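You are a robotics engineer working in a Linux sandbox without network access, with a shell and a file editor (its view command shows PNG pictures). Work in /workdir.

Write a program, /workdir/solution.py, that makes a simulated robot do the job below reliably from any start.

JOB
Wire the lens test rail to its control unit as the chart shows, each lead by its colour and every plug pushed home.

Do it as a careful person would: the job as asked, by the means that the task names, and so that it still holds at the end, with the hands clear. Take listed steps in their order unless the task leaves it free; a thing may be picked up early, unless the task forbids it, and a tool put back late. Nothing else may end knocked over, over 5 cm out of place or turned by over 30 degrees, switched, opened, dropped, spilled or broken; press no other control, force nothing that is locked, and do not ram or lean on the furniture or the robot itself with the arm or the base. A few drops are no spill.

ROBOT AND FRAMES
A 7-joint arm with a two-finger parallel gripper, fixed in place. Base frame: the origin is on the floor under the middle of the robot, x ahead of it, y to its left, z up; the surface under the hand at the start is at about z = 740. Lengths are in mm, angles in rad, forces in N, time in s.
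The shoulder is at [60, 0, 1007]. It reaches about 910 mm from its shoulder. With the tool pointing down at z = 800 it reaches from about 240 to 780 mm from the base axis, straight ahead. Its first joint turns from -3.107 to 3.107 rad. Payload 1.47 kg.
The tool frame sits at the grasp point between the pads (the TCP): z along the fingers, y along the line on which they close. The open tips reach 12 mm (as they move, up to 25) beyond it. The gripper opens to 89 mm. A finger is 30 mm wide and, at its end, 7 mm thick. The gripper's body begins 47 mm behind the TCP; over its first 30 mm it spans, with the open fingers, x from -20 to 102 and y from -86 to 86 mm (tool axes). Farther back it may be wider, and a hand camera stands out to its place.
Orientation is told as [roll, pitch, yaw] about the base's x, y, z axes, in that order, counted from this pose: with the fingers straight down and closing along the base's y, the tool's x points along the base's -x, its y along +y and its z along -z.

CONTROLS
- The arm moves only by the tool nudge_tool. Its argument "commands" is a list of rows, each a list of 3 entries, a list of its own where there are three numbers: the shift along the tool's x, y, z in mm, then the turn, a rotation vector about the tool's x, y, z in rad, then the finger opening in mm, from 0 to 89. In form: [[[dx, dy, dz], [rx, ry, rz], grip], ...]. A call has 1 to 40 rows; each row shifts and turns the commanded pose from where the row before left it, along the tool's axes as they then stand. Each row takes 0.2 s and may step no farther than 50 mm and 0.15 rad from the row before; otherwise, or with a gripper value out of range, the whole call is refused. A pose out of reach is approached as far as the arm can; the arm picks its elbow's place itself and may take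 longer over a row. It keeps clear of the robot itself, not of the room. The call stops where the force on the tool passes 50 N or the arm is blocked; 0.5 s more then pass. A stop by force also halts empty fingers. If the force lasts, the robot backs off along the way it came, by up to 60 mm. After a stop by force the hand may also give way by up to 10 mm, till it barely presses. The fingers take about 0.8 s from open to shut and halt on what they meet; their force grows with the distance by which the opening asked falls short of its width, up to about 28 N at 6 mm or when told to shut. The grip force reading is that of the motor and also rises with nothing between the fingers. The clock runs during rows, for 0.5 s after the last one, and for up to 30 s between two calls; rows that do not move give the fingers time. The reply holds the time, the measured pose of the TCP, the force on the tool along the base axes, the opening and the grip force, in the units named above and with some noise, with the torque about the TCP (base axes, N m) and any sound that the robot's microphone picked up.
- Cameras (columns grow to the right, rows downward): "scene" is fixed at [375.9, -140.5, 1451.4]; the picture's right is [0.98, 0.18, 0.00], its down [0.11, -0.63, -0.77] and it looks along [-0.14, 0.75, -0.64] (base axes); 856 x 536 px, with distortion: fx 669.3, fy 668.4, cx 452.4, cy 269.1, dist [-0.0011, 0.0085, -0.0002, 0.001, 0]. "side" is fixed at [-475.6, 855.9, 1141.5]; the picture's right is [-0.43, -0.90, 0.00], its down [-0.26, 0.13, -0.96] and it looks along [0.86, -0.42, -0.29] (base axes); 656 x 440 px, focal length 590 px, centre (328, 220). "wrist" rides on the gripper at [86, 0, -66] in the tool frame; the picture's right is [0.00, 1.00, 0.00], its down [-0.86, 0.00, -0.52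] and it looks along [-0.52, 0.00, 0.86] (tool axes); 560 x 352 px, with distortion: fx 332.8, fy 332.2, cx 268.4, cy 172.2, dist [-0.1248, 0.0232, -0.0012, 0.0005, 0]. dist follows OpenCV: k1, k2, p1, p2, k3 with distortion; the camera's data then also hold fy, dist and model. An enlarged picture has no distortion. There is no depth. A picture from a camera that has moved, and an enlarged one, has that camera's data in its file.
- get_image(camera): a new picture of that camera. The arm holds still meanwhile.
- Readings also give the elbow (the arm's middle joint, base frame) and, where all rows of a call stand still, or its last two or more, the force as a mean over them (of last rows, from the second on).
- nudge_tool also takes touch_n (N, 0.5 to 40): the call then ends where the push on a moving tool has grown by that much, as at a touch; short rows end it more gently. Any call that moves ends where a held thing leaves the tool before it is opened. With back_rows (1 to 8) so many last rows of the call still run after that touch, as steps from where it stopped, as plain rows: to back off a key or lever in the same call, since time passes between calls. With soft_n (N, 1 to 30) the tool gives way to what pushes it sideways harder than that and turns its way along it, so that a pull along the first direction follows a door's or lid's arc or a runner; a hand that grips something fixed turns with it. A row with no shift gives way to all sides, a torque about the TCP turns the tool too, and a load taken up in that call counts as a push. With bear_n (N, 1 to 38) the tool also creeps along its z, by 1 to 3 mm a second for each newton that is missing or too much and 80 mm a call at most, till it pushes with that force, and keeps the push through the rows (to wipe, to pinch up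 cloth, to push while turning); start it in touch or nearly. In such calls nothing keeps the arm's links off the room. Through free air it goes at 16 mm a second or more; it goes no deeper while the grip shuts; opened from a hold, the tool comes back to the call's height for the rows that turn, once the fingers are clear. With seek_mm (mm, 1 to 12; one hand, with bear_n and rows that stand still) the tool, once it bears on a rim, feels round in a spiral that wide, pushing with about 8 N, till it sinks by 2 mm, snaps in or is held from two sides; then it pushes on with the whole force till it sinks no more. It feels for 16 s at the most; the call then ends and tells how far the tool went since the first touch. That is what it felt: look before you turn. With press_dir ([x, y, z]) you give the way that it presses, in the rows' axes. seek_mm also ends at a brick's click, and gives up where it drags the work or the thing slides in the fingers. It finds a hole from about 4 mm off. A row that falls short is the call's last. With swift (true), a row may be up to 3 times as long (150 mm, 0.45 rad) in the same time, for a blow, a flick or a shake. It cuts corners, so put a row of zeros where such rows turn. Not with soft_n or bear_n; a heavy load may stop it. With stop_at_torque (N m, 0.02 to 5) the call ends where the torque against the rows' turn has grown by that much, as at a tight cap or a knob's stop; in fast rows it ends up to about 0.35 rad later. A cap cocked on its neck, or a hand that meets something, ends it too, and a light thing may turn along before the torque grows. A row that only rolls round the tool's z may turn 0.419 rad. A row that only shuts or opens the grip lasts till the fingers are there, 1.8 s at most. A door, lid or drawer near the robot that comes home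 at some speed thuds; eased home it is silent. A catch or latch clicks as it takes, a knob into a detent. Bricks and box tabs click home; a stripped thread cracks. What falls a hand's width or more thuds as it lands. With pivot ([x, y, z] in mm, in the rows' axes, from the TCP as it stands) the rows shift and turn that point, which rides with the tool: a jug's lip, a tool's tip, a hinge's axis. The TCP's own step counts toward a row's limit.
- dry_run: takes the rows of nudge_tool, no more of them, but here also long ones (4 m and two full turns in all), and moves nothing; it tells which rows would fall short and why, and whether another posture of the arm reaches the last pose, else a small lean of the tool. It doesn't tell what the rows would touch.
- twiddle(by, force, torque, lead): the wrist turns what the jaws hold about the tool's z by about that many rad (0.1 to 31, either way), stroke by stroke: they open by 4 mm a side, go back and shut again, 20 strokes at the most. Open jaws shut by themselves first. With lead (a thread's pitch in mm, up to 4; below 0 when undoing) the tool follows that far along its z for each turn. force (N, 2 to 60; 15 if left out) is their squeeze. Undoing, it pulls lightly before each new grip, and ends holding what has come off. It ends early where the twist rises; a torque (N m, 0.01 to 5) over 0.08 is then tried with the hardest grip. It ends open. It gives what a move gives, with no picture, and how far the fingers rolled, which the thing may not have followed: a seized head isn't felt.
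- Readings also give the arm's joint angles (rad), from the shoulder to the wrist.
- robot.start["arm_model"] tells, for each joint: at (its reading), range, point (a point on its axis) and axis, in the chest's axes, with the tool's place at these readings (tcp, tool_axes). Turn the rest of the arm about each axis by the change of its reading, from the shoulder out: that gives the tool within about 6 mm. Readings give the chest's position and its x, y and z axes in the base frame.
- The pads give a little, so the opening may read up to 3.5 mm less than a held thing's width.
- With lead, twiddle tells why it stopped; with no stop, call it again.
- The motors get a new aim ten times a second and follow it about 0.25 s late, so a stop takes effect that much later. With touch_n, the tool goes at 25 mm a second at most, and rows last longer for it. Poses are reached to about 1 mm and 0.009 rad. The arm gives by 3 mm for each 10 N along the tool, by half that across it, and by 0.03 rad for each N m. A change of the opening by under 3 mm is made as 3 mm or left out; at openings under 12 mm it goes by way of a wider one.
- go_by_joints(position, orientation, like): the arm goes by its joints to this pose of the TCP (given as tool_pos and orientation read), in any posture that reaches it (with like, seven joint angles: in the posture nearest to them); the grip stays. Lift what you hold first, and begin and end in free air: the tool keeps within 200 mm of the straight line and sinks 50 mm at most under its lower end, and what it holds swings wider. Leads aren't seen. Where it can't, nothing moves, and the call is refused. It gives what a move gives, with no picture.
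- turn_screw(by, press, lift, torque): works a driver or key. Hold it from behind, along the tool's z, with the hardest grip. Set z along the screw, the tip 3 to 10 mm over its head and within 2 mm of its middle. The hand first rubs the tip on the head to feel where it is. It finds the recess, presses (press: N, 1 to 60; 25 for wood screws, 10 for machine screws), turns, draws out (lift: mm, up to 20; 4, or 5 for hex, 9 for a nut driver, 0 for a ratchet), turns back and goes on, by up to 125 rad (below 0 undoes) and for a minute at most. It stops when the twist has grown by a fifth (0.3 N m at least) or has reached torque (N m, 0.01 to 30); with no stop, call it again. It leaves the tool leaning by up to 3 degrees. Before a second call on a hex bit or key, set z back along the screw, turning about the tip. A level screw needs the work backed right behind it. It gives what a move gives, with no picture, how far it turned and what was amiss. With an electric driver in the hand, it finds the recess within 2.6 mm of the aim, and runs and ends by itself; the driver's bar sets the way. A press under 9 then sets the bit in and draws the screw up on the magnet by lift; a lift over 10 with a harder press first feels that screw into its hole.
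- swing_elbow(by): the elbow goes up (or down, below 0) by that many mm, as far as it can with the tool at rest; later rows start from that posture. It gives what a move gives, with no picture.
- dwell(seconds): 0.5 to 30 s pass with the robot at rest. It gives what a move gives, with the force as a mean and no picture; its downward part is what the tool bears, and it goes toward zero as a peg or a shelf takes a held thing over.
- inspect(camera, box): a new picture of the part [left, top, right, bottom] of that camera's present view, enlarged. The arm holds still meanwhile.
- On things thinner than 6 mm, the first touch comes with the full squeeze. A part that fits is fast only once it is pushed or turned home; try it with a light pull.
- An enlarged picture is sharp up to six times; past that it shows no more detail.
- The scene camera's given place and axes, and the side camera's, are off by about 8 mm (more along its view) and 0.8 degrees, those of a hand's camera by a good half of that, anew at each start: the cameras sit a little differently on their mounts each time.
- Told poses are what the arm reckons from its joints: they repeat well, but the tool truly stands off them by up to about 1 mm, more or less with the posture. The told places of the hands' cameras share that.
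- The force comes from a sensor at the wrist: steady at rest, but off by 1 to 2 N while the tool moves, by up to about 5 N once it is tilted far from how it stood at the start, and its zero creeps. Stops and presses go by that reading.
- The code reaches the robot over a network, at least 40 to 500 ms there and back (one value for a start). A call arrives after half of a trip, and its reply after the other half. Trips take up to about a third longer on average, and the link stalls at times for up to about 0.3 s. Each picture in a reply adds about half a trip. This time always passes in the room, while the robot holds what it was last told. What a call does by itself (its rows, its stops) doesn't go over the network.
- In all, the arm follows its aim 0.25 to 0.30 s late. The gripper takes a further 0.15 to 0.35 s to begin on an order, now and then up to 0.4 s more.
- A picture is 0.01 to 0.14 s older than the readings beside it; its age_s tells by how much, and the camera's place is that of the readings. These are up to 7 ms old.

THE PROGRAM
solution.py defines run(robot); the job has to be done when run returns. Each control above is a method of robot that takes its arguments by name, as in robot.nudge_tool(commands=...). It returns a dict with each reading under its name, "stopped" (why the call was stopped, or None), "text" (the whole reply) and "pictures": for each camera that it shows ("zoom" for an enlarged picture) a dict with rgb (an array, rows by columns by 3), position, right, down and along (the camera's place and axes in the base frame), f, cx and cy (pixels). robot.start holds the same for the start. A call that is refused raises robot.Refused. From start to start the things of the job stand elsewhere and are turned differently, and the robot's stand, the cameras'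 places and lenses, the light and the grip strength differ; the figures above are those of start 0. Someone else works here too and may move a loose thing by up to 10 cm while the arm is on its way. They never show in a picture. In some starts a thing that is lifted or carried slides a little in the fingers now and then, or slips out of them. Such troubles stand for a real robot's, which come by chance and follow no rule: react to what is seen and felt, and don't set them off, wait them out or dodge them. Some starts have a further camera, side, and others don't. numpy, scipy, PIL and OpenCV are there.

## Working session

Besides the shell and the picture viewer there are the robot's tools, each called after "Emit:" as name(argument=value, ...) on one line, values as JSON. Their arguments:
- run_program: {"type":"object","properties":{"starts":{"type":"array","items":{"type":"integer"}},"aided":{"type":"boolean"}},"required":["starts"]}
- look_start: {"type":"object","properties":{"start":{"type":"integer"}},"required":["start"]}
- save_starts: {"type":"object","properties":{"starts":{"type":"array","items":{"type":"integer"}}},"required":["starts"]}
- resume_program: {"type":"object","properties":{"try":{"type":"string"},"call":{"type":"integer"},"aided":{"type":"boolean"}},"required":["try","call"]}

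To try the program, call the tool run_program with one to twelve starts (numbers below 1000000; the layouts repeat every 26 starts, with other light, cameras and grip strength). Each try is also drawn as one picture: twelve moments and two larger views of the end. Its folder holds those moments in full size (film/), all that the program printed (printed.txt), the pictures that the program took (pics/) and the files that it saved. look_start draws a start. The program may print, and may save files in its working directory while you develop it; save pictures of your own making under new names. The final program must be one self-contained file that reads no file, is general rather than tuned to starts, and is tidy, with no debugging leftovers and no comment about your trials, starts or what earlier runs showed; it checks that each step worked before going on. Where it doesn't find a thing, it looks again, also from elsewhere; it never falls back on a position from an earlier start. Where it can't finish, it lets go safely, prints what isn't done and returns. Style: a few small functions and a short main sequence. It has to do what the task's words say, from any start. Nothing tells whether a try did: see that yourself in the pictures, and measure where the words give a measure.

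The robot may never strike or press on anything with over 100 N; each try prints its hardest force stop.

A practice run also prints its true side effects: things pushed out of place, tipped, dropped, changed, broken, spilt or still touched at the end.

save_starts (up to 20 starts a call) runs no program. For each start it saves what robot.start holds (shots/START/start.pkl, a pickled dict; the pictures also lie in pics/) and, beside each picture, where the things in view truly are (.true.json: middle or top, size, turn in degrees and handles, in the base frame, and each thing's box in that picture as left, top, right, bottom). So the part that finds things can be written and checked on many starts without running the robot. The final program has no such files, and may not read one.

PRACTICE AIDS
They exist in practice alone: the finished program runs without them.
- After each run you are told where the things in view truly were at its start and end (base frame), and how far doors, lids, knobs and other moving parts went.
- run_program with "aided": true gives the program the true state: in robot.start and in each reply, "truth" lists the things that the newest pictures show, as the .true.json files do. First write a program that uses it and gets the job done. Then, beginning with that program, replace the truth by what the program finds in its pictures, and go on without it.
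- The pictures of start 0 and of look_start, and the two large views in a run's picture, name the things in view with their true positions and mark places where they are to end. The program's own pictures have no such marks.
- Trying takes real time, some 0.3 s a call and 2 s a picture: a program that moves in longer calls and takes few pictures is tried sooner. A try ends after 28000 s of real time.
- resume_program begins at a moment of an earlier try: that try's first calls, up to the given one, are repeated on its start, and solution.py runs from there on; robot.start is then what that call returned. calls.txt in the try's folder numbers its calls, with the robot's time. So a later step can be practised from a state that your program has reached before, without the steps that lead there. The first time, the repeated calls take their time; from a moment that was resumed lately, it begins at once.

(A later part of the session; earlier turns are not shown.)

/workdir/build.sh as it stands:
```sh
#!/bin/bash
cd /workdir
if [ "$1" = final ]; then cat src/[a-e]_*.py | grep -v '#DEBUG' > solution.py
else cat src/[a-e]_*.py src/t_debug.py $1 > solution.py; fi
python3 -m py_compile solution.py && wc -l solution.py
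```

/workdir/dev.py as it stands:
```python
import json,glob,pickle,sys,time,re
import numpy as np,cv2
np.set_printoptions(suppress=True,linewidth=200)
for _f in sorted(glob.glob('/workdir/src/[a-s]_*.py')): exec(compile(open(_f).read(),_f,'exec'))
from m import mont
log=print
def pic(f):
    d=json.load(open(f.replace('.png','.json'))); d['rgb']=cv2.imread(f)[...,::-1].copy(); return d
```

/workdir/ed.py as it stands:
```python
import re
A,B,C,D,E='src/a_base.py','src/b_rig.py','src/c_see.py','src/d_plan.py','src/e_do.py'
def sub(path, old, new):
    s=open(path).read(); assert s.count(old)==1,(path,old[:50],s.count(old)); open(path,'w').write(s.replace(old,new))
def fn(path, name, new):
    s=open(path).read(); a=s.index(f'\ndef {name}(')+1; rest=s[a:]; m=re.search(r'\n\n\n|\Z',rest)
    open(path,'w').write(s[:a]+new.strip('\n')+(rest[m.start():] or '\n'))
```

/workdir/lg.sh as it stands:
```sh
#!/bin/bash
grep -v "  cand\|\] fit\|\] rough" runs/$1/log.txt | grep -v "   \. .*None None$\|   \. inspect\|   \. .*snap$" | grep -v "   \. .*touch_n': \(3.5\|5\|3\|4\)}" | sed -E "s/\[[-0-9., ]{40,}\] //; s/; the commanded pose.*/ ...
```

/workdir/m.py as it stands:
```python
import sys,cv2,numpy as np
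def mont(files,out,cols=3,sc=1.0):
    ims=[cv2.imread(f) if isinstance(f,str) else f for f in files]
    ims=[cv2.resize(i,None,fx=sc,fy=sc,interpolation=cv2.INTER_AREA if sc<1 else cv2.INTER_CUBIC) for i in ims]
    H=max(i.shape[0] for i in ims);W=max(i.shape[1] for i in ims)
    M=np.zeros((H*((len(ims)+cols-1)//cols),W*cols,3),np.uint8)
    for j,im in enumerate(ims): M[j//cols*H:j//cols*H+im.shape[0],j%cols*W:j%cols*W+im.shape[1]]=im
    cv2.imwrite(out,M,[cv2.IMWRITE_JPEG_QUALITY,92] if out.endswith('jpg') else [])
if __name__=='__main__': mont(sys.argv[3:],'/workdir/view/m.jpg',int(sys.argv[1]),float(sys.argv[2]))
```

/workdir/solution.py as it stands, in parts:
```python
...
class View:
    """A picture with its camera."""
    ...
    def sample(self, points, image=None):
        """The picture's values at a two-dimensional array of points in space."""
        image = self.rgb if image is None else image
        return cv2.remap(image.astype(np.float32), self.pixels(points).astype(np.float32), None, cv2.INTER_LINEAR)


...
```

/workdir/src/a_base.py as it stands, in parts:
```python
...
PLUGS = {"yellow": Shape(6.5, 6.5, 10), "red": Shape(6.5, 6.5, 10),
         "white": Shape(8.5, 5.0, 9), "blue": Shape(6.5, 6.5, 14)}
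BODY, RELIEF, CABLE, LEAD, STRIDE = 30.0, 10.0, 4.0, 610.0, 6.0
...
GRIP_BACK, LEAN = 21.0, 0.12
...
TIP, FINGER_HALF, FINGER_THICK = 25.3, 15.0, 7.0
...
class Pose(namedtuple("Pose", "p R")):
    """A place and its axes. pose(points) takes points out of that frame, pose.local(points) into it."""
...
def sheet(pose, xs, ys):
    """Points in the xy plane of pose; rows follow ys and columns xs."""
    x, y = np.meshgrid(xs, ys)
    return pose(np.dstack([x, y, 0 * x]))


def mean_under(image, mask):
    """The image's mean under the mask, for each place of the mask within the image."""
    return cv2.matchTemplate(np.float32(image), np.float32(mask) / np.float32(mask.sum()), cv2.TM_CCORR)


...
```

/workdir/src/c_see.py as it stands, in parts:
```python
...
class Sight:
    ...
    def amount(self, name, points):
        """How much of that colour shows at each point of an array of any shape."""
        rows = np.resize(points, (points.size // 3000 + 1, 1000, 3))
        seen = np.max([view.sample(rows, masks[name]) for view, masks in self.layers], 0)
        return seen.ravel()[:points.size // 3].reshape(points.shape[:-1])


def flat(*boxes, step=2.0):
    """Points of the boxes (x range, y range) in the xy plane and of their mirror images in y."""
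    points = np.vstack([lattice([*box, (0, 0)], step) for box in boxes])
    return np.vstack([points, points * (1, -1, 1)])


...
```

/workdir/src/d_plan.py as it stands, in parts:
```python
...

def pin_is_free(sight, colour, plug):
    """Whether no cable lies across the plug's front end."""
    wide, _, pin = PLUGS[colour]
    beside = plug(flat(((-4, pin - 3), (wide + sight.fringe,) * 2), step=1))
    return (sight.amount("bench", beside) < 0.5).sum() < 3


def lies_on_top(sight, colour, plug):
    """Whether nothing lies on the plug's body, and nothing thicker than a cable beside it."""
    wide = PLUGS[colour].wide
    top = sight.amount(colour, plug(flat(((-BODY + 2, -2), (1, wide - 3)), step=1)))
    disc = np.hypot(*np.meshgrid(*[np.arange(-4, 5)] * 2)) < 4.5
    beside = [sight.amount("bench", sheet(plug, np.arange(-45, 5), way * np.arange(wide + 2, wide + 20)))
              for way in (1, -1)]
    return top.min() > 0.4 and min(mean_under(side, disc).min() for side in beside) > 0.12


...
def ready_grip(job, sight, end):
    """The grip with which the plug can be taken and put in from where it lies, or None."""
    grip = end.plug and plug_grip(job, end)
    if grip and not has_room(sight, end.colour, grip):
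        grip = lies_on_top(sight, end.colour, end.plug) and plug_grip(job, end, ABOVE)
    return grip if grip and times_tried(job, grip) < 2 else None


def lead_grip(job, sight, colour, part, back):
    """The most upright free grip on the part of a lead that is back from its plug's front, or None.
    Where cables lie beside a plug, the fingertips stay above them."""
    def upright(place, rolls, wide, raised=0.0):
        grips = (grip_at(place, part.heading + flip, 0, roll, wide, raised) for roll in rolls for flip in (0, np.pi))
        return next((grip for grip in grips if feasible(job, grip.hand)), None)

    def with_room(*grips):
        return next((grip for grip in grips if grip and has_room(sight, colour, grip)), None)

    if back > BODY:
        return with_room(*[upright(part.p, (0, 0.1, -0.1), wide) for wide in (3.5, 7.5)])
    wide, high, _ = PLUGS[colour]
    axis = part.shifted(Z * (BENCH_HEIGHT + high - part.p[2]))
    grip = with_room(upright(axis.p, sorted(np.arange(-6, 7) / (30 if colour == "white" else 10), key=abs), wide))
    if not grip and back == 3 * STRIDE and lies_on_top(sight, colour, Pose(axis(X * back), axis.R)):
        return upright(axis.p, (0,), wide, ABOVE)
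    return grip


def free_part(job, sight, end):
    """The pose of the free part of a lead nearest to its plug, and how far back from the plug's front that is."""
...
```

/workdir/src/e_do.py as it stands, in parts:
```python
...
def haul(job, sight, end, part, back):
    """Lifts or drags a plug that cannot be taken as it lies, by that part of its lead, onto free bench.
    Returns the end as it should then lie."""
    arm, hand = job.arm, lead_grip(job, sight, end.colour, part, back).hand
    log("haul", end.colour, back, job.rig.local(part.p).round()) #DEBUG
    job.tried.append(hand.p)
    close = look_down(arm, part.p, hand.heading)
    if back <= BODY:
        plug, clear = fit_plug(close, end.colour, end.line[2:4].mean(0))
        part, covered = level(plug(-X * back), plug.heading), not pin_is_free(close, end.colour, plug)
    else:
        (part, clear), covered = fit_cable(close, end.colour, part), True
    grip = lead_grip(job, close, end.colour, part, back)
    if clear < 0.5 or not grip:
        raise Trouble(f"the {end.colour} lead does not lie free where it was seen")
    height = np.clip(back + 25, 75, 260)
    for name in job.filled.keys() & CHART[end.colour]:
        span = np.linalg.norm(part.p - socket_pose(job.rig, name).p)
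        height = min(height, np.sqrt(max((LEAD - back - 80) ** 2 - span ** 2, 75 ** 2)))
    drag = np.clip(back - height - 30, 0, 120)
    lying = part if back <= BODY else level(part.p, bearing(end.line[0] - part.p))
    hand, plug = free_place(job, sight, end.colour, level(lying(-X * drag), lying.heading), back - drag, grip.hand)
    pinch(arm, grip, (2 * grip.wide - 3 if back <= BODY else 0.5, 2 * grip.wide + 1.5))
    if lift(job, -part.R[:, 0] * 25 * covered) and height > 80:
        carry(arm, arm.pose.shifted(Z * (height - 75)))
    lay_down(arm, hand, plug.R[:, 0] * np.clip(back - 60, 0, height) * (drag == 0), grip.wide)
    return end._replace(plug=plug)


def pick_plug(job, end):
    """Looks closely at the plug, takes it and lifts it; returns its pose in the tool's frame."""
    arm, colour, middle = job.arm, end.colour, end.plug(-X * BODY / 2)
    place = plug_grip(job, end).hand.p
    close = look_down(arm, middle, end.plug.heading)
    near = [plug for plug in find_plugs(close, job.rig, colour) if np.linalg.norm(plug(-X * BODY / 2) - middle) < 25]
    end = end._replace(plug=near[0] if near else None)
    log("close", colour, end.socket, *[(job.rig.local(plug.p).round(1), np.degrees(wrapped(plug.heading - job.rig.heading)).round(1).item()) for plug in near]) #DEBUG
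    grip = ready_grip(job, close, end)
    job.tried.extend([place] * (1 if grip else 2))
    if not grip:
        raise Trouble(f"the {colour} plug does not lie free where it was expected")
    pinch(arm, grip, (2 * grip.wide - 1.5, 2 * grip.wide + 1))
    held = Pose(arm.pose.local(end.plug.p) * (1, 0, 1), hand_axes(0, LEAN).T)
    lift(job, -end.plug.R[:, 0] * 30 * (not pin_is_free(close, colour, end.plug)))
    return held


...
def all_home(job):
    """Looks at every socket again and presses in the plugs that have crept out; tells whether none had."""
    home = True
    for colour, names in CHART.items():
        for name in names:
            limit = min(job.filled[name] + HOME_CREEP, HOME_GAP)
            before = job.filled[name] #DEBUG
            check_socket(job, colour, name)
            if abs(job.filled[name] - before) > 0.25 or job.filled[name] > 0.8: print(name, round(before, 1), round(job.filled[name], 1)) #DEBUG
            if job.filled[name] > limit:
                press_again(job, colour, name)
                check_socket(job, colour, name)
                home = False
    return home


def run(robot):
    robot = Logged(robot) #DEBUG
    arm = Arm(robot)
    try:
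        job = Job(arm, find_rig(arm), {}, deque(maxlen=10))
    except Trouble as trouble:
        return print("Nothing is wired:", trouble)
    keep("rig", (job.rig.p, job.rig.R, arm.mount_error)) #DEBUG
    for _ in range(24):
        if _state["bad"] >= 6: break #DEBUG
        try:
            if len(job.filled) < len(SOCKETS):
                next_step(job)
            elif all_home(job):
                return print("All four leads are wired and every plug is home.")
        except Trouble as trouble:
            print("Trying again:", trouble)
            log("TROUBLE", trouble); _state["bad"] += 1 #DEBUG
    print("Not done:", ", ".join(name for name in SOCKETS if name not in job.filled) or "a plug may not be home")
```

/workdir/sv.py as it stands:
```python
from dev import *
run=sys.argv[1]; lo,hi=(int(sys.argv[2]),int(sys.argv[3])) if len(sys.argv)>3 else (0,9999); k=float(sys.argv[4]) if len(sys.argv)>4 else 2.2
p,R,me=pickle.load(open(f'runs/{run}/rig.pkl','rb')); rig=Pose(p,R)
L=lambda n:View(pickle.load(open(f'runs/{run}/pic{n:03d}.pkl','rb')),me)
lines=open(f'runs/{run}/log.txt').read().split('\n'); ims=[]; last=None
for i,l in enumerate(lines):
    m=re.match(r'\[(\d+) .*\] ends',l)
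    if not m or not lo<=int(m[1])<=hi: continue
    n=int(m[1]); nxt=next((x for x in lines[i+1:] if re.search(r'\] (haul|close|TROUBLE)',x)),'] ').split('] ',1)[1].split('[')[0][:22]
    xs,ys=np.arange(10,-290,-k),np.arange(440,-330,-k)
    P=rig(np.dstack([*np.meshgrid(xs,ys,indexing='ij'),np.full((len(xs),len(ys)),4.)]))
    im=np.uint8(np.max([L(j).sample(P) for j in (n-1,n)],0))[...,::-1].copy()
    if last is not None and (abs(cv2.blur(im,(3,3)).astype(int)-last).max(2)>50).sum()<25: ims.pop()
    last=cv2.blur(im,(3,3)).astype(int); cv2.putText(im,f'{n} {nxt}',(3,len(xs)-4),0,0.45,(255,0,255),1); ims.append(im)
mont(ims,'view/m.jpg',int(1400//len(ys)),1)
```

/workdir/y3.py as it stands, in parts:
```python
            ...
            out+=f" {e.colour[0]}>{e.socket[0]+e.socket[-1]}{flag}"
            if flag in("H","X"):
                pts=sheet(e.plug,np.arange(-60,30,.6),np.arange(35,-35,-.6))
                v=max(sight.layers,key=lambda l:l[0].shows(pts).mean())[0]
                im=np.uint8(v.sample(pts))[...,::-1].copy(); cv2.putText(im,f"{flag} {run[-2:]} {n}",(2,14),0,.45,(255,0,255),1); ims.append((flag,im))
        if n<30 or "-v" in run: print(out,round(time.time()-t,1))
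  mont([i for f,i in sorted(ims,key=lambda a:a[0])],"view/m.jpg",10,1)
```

View /workdir/view/m.jpg

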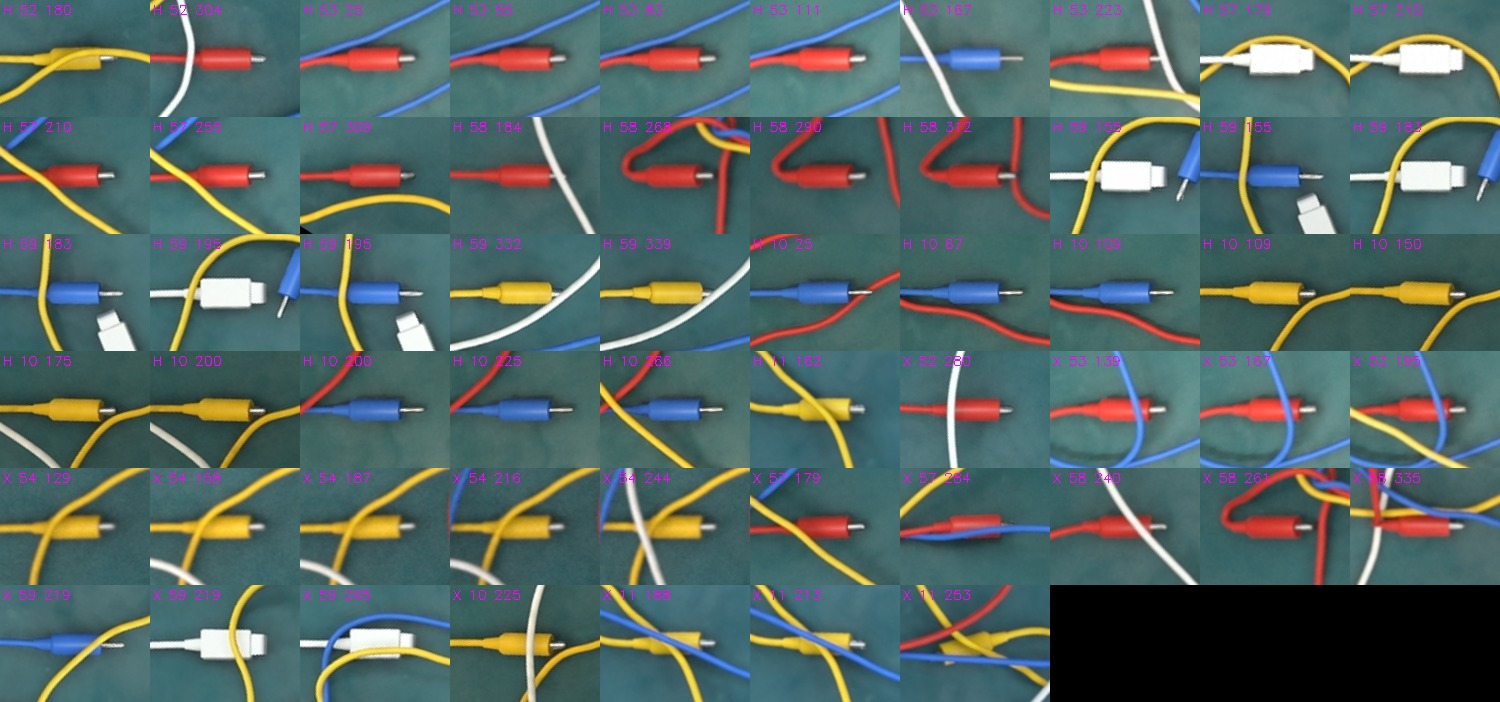

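```bash
cd /workdir && python3 - <<'E'
from ed import *
fn(D,"lies_on_top",'''def lies_on_top(sight, colour, plug, back):
    """Whether no cable crosses the plug where it is to be held, and nothing thicker than one lies beside it."""
    wide, along = PLUGS[colour].wide, np.arange(-back - FINGER_HALF - 3, -back + FINGER_HALF + 3)
    top = sheet(plug, along[along < -1], np.arange(2 - wide, wide - 1))
    foreign = sight.amount("leads", top) - sight.amount(colour, top)
    own = sight.amount(colour, sheet(plug, along, (wide + sight.fringe, -wide - sight.fringe)))
    disc = np.hypot(*np.meshgrid(*[np.arange(-4, 5)] * 2)) < 4.5
    beside = [sight.amount("bench", sheet(plug, along, way * np.arange(wide + 2, wide + 20))) for way in (1, -1)]
    thin = min(mean_under(side, disc).min() for side in beside) > 0.12
    return thin and (foreign > 0.6).sum() < 4 and (own > 0.6).sum() < 2
''')
sub(D,"lies_on_top(sight, end.colour, end.plug)","lies_on_top(sight, end.colour, end.plug, GRIP_BACK)")
sub(D,"if not grip and back == 3 * STRIDE and lies_on_top(sight, colour, Pose(axis(X * back), axis.R)):","if not grip and lies_on_top(sight, colour, Pose(axis(X * back), axis.R), back):")
E
./build.sh; python3 - <<'E'
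s=open("/workdir/y3.py").read()
s=s.replace('''            if flag in("H","X"):''','''            if flag in("H","X"):
                if flag=="X" and (f:=free_part(job,sight,e)): flag+=f"{f[1]:.0f}"+"h"*(lead_grip(job,sight,e.colour,*f).raised>0)''').replace('if n<30 or','if 0 and')
open("/workdir/y3.py","w").write(s)
E
python3 y3.py 022_start52 022_start53 022_start54 022_start57 022_start58 022_start59 021_start10 021_start11 021_start9
```

```text
1134 solution.py
```

View /workdir/view/m.jpg

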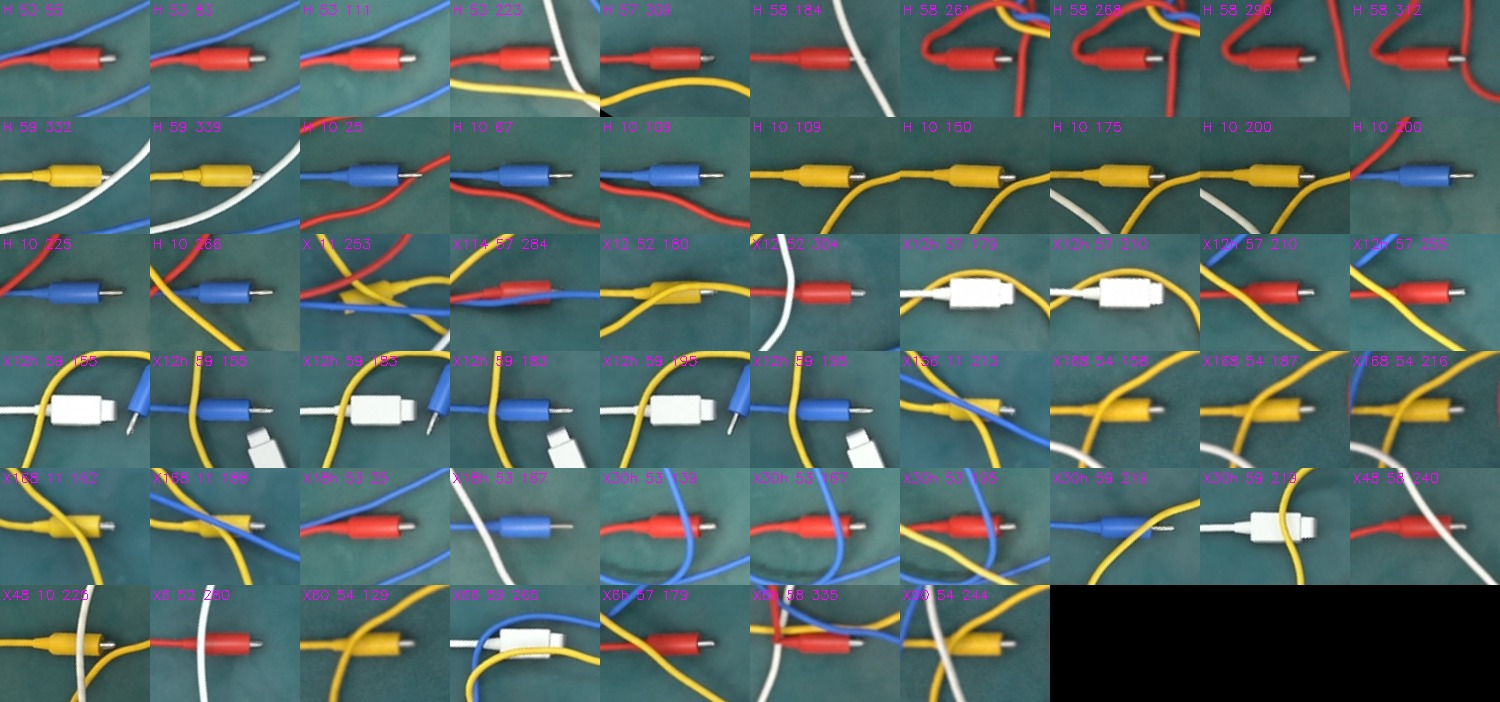

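```bash
cd /workdir && python3 - <<'E'
from ed import *
fn(D,"pin_is_free",'''def front_is_free(sight, colour, plug, back):
    """Whether no cable lies across the plug ahead of where it is to be held."""
    wide, _, pin = PLUGS[colour]
    beside = plug(flat(((min(FINGER_HALF - back, -4), pin - 3), (wide + sight.fringe,) * 2), step=1))
    return (sight.amount("bench", beside) < 0.5).sum() < 3
''')
sub(E,"not pin_is_free(close, end.colour, plug)","not front_is_free(close, end.colour, plug, back)")
sub(E,"not pin_is_free(close, colour, end.plug)","not front_is_free(close, colour, end.plug, GRIP_BACK)")
sub(E,'_state["bad"] >= 6','_state["bad"] >= 9')
sub(E,"for _ in range(24):","for _ in range(36):")
sub(E,"if abs(job.filled[name] - before) > 0.25 or job.filled[name] > 0.8:","if job.filled[name] > min(limit, 0.8):")
E
./build.sh && python3 -c "import solution"
```

```text
1134 solution.py
```

Emit:
run_program(starts=[84,85,60,64,65,66,67,68])

```text
start 84: the program ran to its end; ended at 623 s after 313 calls; force stops 0; side effects: none; picture: runs/023_start84/film.png
truly, at the start (base frame, mm): yellow lead middle [502.0, 19.0, 742.0]; yellow plug middle [500.0, 175.0, 746.0], turned -5.0 degrees; yellow plug middle [548.0, 171.0, 746.0], turned -9.0 degrees; red lead middle [514.0, 428.0, 743.0]; red plug middle [493.0, 278.0, 746.0], turned 178.0 degrees; red plug middle [540.0, 266.0, 746.0], turned 179.0 degrees; white lead middle [420.0, 63.0, 742.0]; white plug middle [383.0, 217.0, 745.0], turned 11.0 degrees; white plug middle [431.0, 220.0, 745.0], turned 7.0 degrees; blue lead middle [479.0, 482.0, 743.0]; blue plug middle [382.0, 355.0, 746.0], turned 151.0 degrees; blue plug middle [424.0, 332.0, 746.0], turned 154.0 degrees
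truly, at the end (base frame, mm): yellow lead middle [452.0, 261.0, 760.0]; yellow plug middle [580.0, 423.0, 788.0], turned -90.0 degrees; yellow plug middle [580.0, 164.0, 788.0], turned -90.0 degrees; red lead middle [509.0, 307.0, 769.0]; red plug middle [580.0, 108.0, 788.0], turned -91.0 degrees; red plug middle [579.0, 496.0, 788.0], turned -87.0 degrees; white lead middle [436.0, 166.0, 758.0]; white plug middle [579.0, 275.0, 788.0], turned -89.0 degrees; white plug middle [579.0, 53.0, 788.0], turned -93.0 degrees; blue lead middle [467.0, 190.0, 766.0]; blue plug middle [582.0, -4.0, 788.0], turned -91.0 degrees; blue plug middle [582.0, 349.0, 788.0], turned -90.0 degrees
PORT 3 1.2 0.9
All four leads are wired and every plug is home.

start 85: the program ran to its end; ended at 839 s after 415 calls; force stops 0; side effects: none; picture: runs/023_start85/film.png
truly, at the start (base frame, mm): yellow lead middle [446.0, 245.0, 743.0]; yellow plug middle [394.0, 392.0, 746.0], turned 9.0 degrees; yellow plug middle [442.0, 404.0, 746.0], turned 12.0 degrees; red lead middle [244.0, 571.0, 742.0]; red plug middle [338.0, 454.0, 746.0], turned -146.0 degrees; red plug middle [378.0, 481.0, 746.0], turned -146.0 degrees; white lead middle [399.0, 280.0, 744.0]; white plug middle [258.0, 349.0, 745.0], turned 58.0 degrees; white plug middle [283.0, 388.0, 745.0], turned 51.0 degrees; blue lead middle [52.0, 469.0, 723.0]; blue plug middle [200.0, 418.0, 746.0], turned -96.0 degrees; blue plug middle [205.0, 466.0, 746.0], turned -95.0 degrees
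truly, at the end (base frame, mm): yellow lead middle [279.0, 381.0, 751.0]; yellow plug middle [403.0, 442.0, 747.0], turned -67.0 degrees; yellow plug middle [397.0, 490.0, 787.0], turned -47.0 degrees; red lead middle [248.0, 528.0, 779.0]; red plug middle [439.0, 451.0, 788.0], turned -45.0 degrees; red plug middle [164.0, 726.0, 788.0], turned -44.0 degrees; white lead middle [291.0, 396.0, 763.0]; white plug middle [321.0, 569.0, 788.0], turned -45.0 degrees; white plug middle [479.0, 411.0, 788.0], turned -45.0 degrees; blue lead middle [314.0, 405.0, 774.0]; blue plug middle [520.0, 374.0, 788.0], turned -45.0 degrees; blue plug middle [271.0, 623.0, 788.0], turned -44.0 degrees
Trying again: the blue plug is not in PORT 4
Trying again: the blue lead does not lie free where it was seen
Trying again: the blue lead does not lie free where it was seen
Trying again: the blue lead does not lie free where it was seen
Trying again: the blue lead does not lie free where it was seen
Trying again: the blue lead does not lie free where it was seen
Trying again: the blue lead does not lie free where it was seen
Trying again: no free place to take hold of a loose lead
Trying again: no free place to take hold of a loose lead
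Not done: WHEEL

start 60: the program ran to its end; ended at 679 s after 342 calls; force stops 0; side effects: none; picture: runs/023_start60/film.png
truly, at the start (base frame, mm): yellow lead middle [535.0, 185.0, 743.0]; yellow plug middle [446.0, 312.0, 746.0], turned 31.0 degrees; yellow plug middle [485.0, 334.0, 746.0], turned 20.0 degrees; red lead middle [216.0, 631.0, 742.0]; red plug middle [290.0, 492.0, 746.0], turned -143.0 degrees; red plug middle [328.0, 521.0, 746.0], turned -143.0 degrees; white lead middle [495.0, 138.0, 742.0]; white plug middle [372.0, 239.0, 745.0], turned 41.0 degrees; white plug middle [411.0, 269.0, 745.0], turned 33.0 degrees; blue lead middle [52.0, 465.0, 720.0]; blue plug middle [198.0, 412.0, 746.0], turned -96.0 degrees; blue plug middle [204.0, 460.0, 746.0], turned -96.0 degrees
truly, at the end (base frame, mm): yellow lead middle [290.0, 427.0, 761.0]; yellow plug middle [252.0, 638.0, 789.0], turned -44.0 degrees; yellow plug middle [435.0, 455.0, 787.0], turned -45.0 degrees; red lead middle [266.0, 504.0, 767.0]; red plug middle [475.0, 416.0, 787.0], turned 135.0 degrees; red plug middle [200.0, 691.0, 788.0], turned -45.0 degrees; white lead middle [357.0, 342.0, 760.0]; white plug middle [357.0, 533.0, 788.0], turned -45.0 degrees; white plug middle [514.0, 376.0, 788.0], turned -45.0 degrees; blue lead middle [332.0, 388.0, 764.0]; blue plug middle [556.0, 338.0, 788.0], turned -45.0 degrees; blue plug middle [306.0, 588.0, 788.0], turned -44.0 degrees
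All four leads are wired and every plug is home.

start 64: the program ran to its end; ended at 765 s after 390 calls; force stops 0; side effects: none; picture: runs/023_start64/film.png
truly, at the start (base frame, mm): yellow lead middle [568.0, 128.0, 743.0]; yellow plug middle [532.0, 281.0, 746.0], turned 5.0 degrees; yellow plug middle [581.0, 285.0, 746.0], turned 4.0 degrees; red lead middle [472.0, 539.0, 742.0]; red plug middle [482.0, 381.0, 746.0], turned -168.0 degrees; red plug middle [529.0, 391.0, 746.0], turned -168.0 degrees; white lead middle [397.0, 94.0, 742.0]; white plug middle [395.0, 252.0, 745.0], turned -8.0 degrees; white plug middle [442.0, 245.0, 745.0], turned -8.0 degrees; blue lead middle [347.0, 517.0, 740.0]; blue plug middle [386.0, 362.0, 746.0], turned -156.0 degrees; blue plug middle [430.0, 381.0, 746.0], turned -156.0 degrees
truly, at the end (base frame, mm): yellow lead middle [556.0, 145.0, 744.0]; yellow plug middle [452.0, 295.0, 749.0], turned 8.0 degrees; yellow plug middle [581.0, 285.0, 747.0], turned 4.0 degrees; red lead middle [470.0, 347.0, 761.0]; red plug middle [580.0, 158.0, 788.0], turned -90.0 degrees; red plug middle [580.0, 547.0, 788.0], turned -89.0 degrees; white lead middle [441.0, 214.0, 753.0]; white plug middle [579.0, 325.0, 786.0], turned -90.0 degrees; white plug middle [579.0, 102.0, 788.0], turned -90.0 degrees; blue lead middle [457.0, 224.0, 762.0]; blue plug middle [582.0, 46.0, 788.0], turned -90.0 degrees; blue plug middle [582.0, 399.0, 788.0], turned -89.0 degrees
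Trying again: the yellow plug is not in WHEEL
Trying again: no free place to take hold of a loose lead
Trying again: the yellow plug does not lie free where it was expected
Trying again: the yellow plug is not in WHEEL
Trying again: the yellow plug is not in WHEEL
Trying again: the yellow plug does not lie free where it was expected
Trying again: the yellow plug does not lie free where it was expected
Trying again: the yellow plug is not in WHEEL
Trying again: no free place to take hold of a loose lead
Not done: WHEEL, PORT 1

start 65: the program ran to its end; ended at 559 s after 323 calls; force stops 0; side effects: none; picture: runs/023_start65/film.png
truly, at the start (base frame, mm): yellow lead middle [409.0, 342.0, 742.0]; yellow plug middle [278.0, 436.0, 746.0], turned 23.0 degrees; yellow plug middle [323.0, 454.0, 746.0], turned 23.0 degrees; red lead middle [112.0, 501.0, 742.0]; red plug middle [212.0, 375.0, 746.0], turned -131.0 degrees; red plug middle [239.0, 418.0, 746.0], turned -144.0 degrees; white lead middle [425.0, 157.0, 742.0]; white plug middle [329.0, 282.0, 745.0], turned 29.0 degrees; white plug middle [371.0, 305.0, 745.0], turned 29.0 degrees; blue lead middle [87.0, 588.0, 743.0]; blue plug middle [180.0, 458.0, 746.0], turned -139.0 degrees; blue plug middle [213.0, 490.0, 746.0], turned -135.0 degrees
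truly, at the end (base frame, mm): yellow lead middle [226.0, 474.0, 757.0]; yellow plug middle [217.0, 674.0, 788.0], turned -45.0 degrees; yellow plug middle [400.0, 491.0, 788.0], turned -45.0 degrees; red lead middle [259.0, 507.0, 771.0]; red plug middle [439.0, 451.0, 788.0], turned 140.0 degrees; red plug middle [164.0, 726.0, 788.0], turned -44.0 degrees; white lead middle [318.0, 382.0, 761.0]; white plug middle [321.0, 569.0, 788.0], turned -45.0 degrees; white plug middle [479.0, 411.0, 788.0], turned -45.0 degrees; blue lead middle [294.0, 460.0, 771.0]; blue plug middle [520.0, 374.0, 788.0], turned -47.0 degrees; blue plug middle [270.0, 623.0, 788.0], turned -45.0 degrees
CAMERA 1.7 1.6
All four leads are wired and every plug is home.

start 66: the program ran to its end; ended at 574 s after 323 calls; force stops 0; side effects: none; picture: runs/023_start66/film.png
truly, at the start (base frame, mm): yellow lead middle [472.0, 198.0, 742.0]; yellow plug middle [349.0, 297.0, 746.0], turned 42.0 degrees; yellow plug middle [385.0, 330.0, 746.0], turned 42.0 degrees; red lead middle [128.0, 535.0, 743.0]; red plug middle [220.0, 406.0, 746.0], turned -137.0 degrees; red plug middle [254.0, 440.0, 746.0], turned -136.0 degrees; white lead middle [362.0, 152.0, 742.0]; white plug middle [222.0, 223.0, 745.0], turned 54.0 degrees; white plug middle [250.0, 262.0, 745.0], turned 54.0 degrees; blue lead middle [61.0, 531.0, 743.0]; blue plug middle [98.0, 376.0, 746.0], turned -159.0 degrees; blue plug middle [142.0, 394.0, 746.0], turned -153.0 degrees
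truly, at the end (base frame, mm): yellow lead middle [265.0, 415.0, 782.0]; yellow plug middle [146.0, 603.0, 788.0], turned -43.0 degrees; yellow plug middle [330.0, 419.0, 788.0], turned -41.0 degrees; red lead middle [166.0, 478.0, 770.0]; red plug middle [368.0, 380.0, 789.0], turned -46.0 degrees; red plug middle [94.0, 655.0, 788.0], turned -45.0 degrees; white lead middle [233.0, 313.0, 759.0]; white plug middle [251.0, 498.0, 788.0], turned -45.0 degrees; white plug middle [408.0, 341.0, 788.0], turned -47.0 degrees; blue lead middle [228.0, 355.0, 760.0]; blue plug middle [449.0, 303.0, 788.0], turned -45.0 degrees; blue plug middle [200.0, 552.0, 788.0], turned -45.0 degrees
All four leads are wired and every plug is home.

start 67: the program ran to its end; ended at 556 s after 323 calls; force stops 0; side effects: none; picture: runs/023_start67/film.png
truly, at the start (base frame, mm): yellow lead middle [405.0, 48.0, 744.0]; yellow plug middle [475.0, 182.0, 746.0], turned -35.0 degrees; yellow plug middle [515.0, 154.0, 746.0], turned -35.0 degrees; red lead middle [506.0, 421.0, 742.0]; red plug middle [509.0, 263.0, 746.0], turned -170.0 degrees; red plug middle [557.0, 271.0, 746.0], turned -170.0 degrees; white lead middle [496.0, -37.0, 742.0]; white plug middle [392.0, 81.0, 745.0], turned 32.0 degrees; white plug middle [433.0, 107.0, 745.0], turned 32.0 degrees; blue lead middle [432.0, 526.0, 742.0]; blue plug middle [393.0, 371.0, 746.0], turned 174.0 degrees; blue plug middle [441.0, 367.0, 746.0], turned 174.0 degrees
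truly, at the end (base frame, mm): yellow lead middle [503.0, 214.0, 772.0]; yellow plug middle [580.0, 423.0, 788.0], turned -90.0 degrees; yellow plug middle [580.0, 164.0, 788.0], turned -89.0 degrees; red lead middle [479.0, 301.0, 761.0]; red plug middle [579.0, 108.0, 789.0], turned -89.0 degrees; red plug middle [580.0, 497.0, 787.0], turned -89.0 degrees; white lead middle [438.0, 150.0, 759.0]; white plug middle [579.0, 275.0, 789.0], turned -90.0 degrees; white plug middle [579.0, 52.0, 788.0], turned -90.0 degrees; blue lead middle [457.0, 175.0, 760.0]; blue plug middle [582.0, -4.0, 788.0], turned -90.0 degrees; blue plug middle [582.0, 349.0, 788.0], turned -90.0 degrees
WHEEL -0.1 1.0
All four leads are wired and every plug is home.

start 68: the program ran to its end; ended at 510 s after 292 calls; force stops 0; side effects: none; picture: runs/023_start68/film.png
truly, at the start (base frame, mm): yellow lead middle [401.0, 268.0, 742.0]; yellow plug middle [307.0, 394.0, 746.0], turned 28.0 degrees; yellow plug middle [350.0, 417.0, 746.0], turned 28.0 degrees; red lead middle [153.0, 597.0, 744.0]; red plug middle [220.0, 459.0, 747.0], turned -142.0 degrees; red plug middle [268.0, 482.0, 746.0], turned -144.0 degrees; white lead middle [380.0, 170.0, 742.0]; white plug middle [256.0, 267.0, 745.0], turned 43.0 degrees; white plug middle [291.0, 300.0, 745.0], turned 43.0 degrees; blue lead middle [149.0, 515.0, 742.0]; blue plug middle [191.0, 360.0, 746.0], turned -157.0 degrees; blue plug middle [235.0, 381.0, 746.0], turned -156.0 degrees
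truly, at the end (base frame, mm): yellow lead middle [181.0, 442.0, 759.0]; yellow plug middle [181.0, 638.0, 788.0], turned -45.0 degrees; yellow plug middle [365.0, 455.0, 788.0], turned -45.0 degrees; red lead middle [196.0, 514.0, 770.0]; red plug middle [129.0, 690.0, 788.0], turned -45.0 degrees; red plug middle [404.0, 416.0, 788.0], turned -46.0 degrees; white lead middle [270.0, 347.0, 760.0]; white plug middle [286.0, 534.0, 789.0], turned -45.0 degrees; white plug middle [444.0, 376.0, 788.0], turned -45.0 degrees; blue lead middle [277.0, 376.0, 763.0]; blue plug middle [485.0, 338.0, 788.0], turned -45.0 degrees; blue plug middle [235.0, 587.0, 788.0], turned -45.0 degrees
Trying again: the red plug is not in LAMP
All four leads are wired and every plug is home.
```

```bash
cd /workdir && ./lg.sh 023_start64 130 | grep -v "touched\|lowest\|bear_n\|go_by\|free place\|push\|gap" | grep -v "^[0-9]* width 1[2367]" | cut -c1-130 | head -70; python3 sv.py 023_start64
```

```text
25 ends r>LAMP[-62,163]R w>PORT 3[-150,46]R y>PORT 1[-15,86]C b>MOTOR[-159,155]R w>CAMERA[-198,53]R r>PORT 2[-109,153]R b>PORT 4[-
28 close red LAMP (array([-62.9, 162.3, 6.5]), -78.0)
37 in hand red [0.4 0,0.3] -2.6 0.76 12.8
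53 ends w>PORT 3[-150,46]R y>PORT 1[-15,86]C b>MOTOR[-159,155]R w>CAMERA[-198,52]R r>PORT 2[-110,154]R b>PORT 4[-203,135]H y>WHEEL
56 close white PORT 3 (array([-150.2, 46.1, 5,]), 82.0)
65 in hand white [0.5 0,-0.1] -1.1 0.6 17.2
80 ends y>PORT 1[-15,86]C b>MOTOR[-159,155]R w>CAMERA[-198,52]R r>PORT 2[-110,154]R b>PORT 4[-203,135]H y>WHEEL[-63,82]R
83 close blue MOTOR (array([-159.4, 154.6, 6.5]), -65.9)
93 in hand blue [-0.1 0,-0.1] -1.3 0.76 12.8
109 ends y>PORT 1[-15,86]C w>CAMERA[-198,53]R r>PORT 2[-110,154]R b>PORT 4[-201,137]H y>WHEEL[-63,82]R
112 close white CAMERA (array([-197.9, 52.6, 5,]), 81.9)
121 in hand white [0,0,0.3] -0.9 0.52 17.2
138 ends y>PORT 1[-15,87]C r>PORT 2[-110,154]R b>PORT 4[-201,136]H y>WHEEL[-63,82]R
141 close red PORT 2 (array([-109.8, 153.3, 6.5]), -77.8)
150 in hand red [-0.2 0,-0.1] -2.1 0.76 12.8
166 ends y>PORT 1[-15,86]C b>PORT 4[-200,136] y>WHEEL[-63,82]R
166 haul blue 48.0 [-226,177,2]
175 width 7.3
185 close blue PORT 4 (array([-125.9, 128.8, 6.5]), -56.2)
194 in hand blue [-0.2 0,-0.2] 0.4 0.78 12.8
212 ends y>PORT 1[-15,86]C y>WHEEL[-63,82]R
215 close yellow WHEEL (array([-63.3, 82.2, 6.5]), 94.9)
223 'touch_n': 7.0} [523.6, 304.5, 837.5] [0.8, -2.5, -0.9] 12.8 stopped in row 5: touch
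224 'touch_n': 7.0} [520.2, 307.5, 836.8] [1.2, -4.6, -1.3] 12.8 stopped in row 2: touch
230 TROUBLE the yellow plug is not in WHEEL
234 ends y>PORT 1[-14,86]C y>WHEEL[-80,120]C
238 ends y>PORT 1[-14,86]C y>WHEEL[-80,120]C
238 haul yellow 54.0 [-63,69,2]
247 width 5.5
256 close yellow WHEEL
256 TROUBLE the yellow plug does not lie free where it was expected
260 ends y>PORT 1[-14,86]C y>WHEEL[-191,32]R
263 close yellow WHEEL (array([-191.1, 31.3, 6.5]), 145.5)
272 'touch_n': 7.0} [473.6, 288.2, 838.8] [1.6, -2.7, -1.3] 13.2 stopped in row 9: touch
273 'touch_n': 7.0} [474.1, 290.6, 837.2] [2.4, -4.3, -1.3] 13.2 stopped in row 2: touch
279 TROUBLE the yellow plug is not in WHEEL
283 ends y>PORT 1[-14,86]C y>WHEEL[-128,102]
283 haul yellow 48.0 [-114,57,2]
292 width 7.3
302 close yellow WHEEL (array([-187.1, 35.1, 6.5]), 148.6)
311 'touch_n': 7.0} [477.0, 288.1, 839.8] [1.6, -2.6, -1.4] 12.8 stopped in row 9: touch
312 'touch_n': 7.0} [478.2, 290.4, 838.0] [2.1, -3.8, -1.6] 12.8 stopped in row 2: touch
318 TROUBLE the yellow plug is not in WHEEL
322 ends y>PORT 1[-14,87]C y>WHEEL[-125,102]
322 haul yellow 60.0 [-106,45,2]
331 width 3.3
342 close yellow WHEEL (array([-183.8, 12.2, 6.5]), 126.9)
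342 TROUBLE the yellow plug does not lie free where it was expected
346 ends y>PORT 1[-14,86]C y>WHEEL[-183,12]
346 haul yellow 12.0 [-176,2,2]
357 'touch_n': 7.0} [403.0, 255.3, 835.5] [3.4, -2.7, -1.0] 12.8 stopped in row 8: touch
363 close yellow WHEEL
363 TROUBLE the yellow plug does not lie free where it was expected
367 ends y>PORT 1[-14,86]C y>WHEEL[-200,41]H
370 close yellow WHEEL (array([-199.5, 41.9, 6.5]), 131.7)
379 'touch_n': 7.0} [458.8, 280.5, 843.4] [2.0, -3.0, -1.3] 12.8 stopped in row 7: touch
380 'touch_n': 7.0} [460.0, 283.3, 840.9] [2.7, -4.7, -1.9] 12.8 stopped in row 2: touch
386 TROUBLE the yellow plug is not in WHEEL
390 ends y>PORT 1[-14,86]C y>WHEEL[-146,97]
```

View /workdir/view/m.jpg

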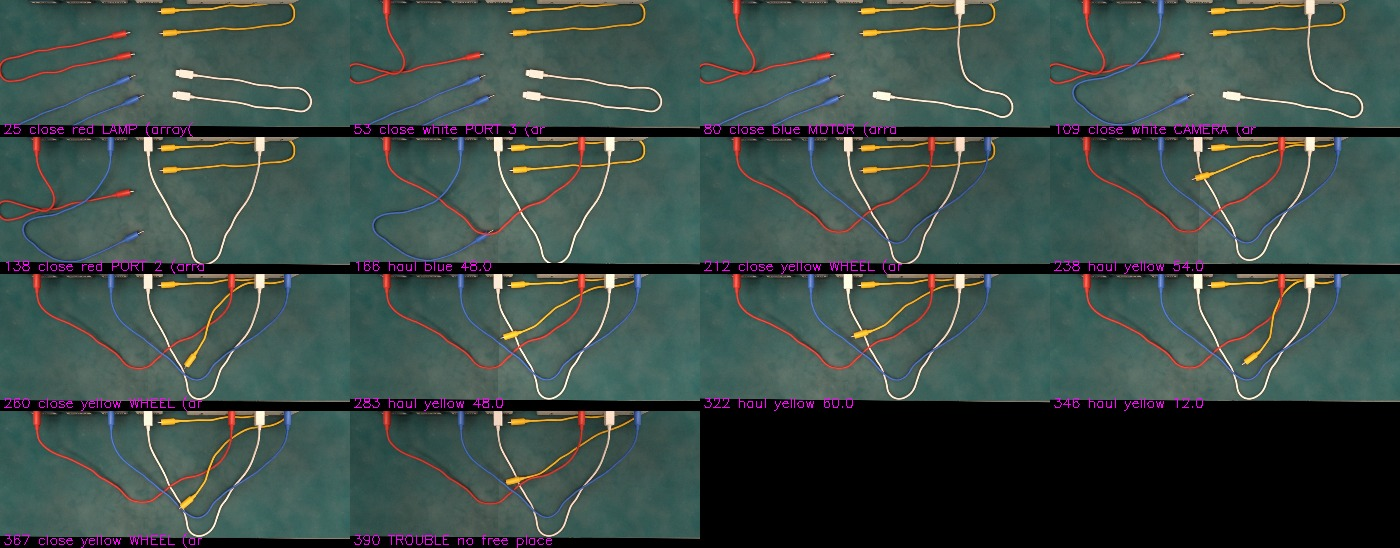

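```bash
cd /workdir && python3 - <<'E'
import pickle,numpy as np,cv2
from solution import *
from m import mont
run="runs/023_start64"
p,R,err=pickle.load(open(f"{run}/rig.pkl","rb")); rig=Pose(p,R)
ims=[]
for n in (24,233,389):
    v=View(pickle.load(open(f"{run}/pic{n:03d}.pkl","rb")),err)
    pts=rig(np.dstack([*np.meshgrid(np.arange(-100,-260,-.35),np.arange(30,-90,-.35))[::-1],np.zeros((343,458))+2]))
    ims.append(np.uint8(v.sample(pts))[...,::-1].copy())
for n in (6,15,18):
    ims.append(cv2.resize(pickle.load(open(f"{run}/pic{n:03d}.pkl","rb"))["rgb"][...,::-1],(458,343)))
mont(ims,"view/m.jpg",3,1)
E
```

```text
(no output)
```

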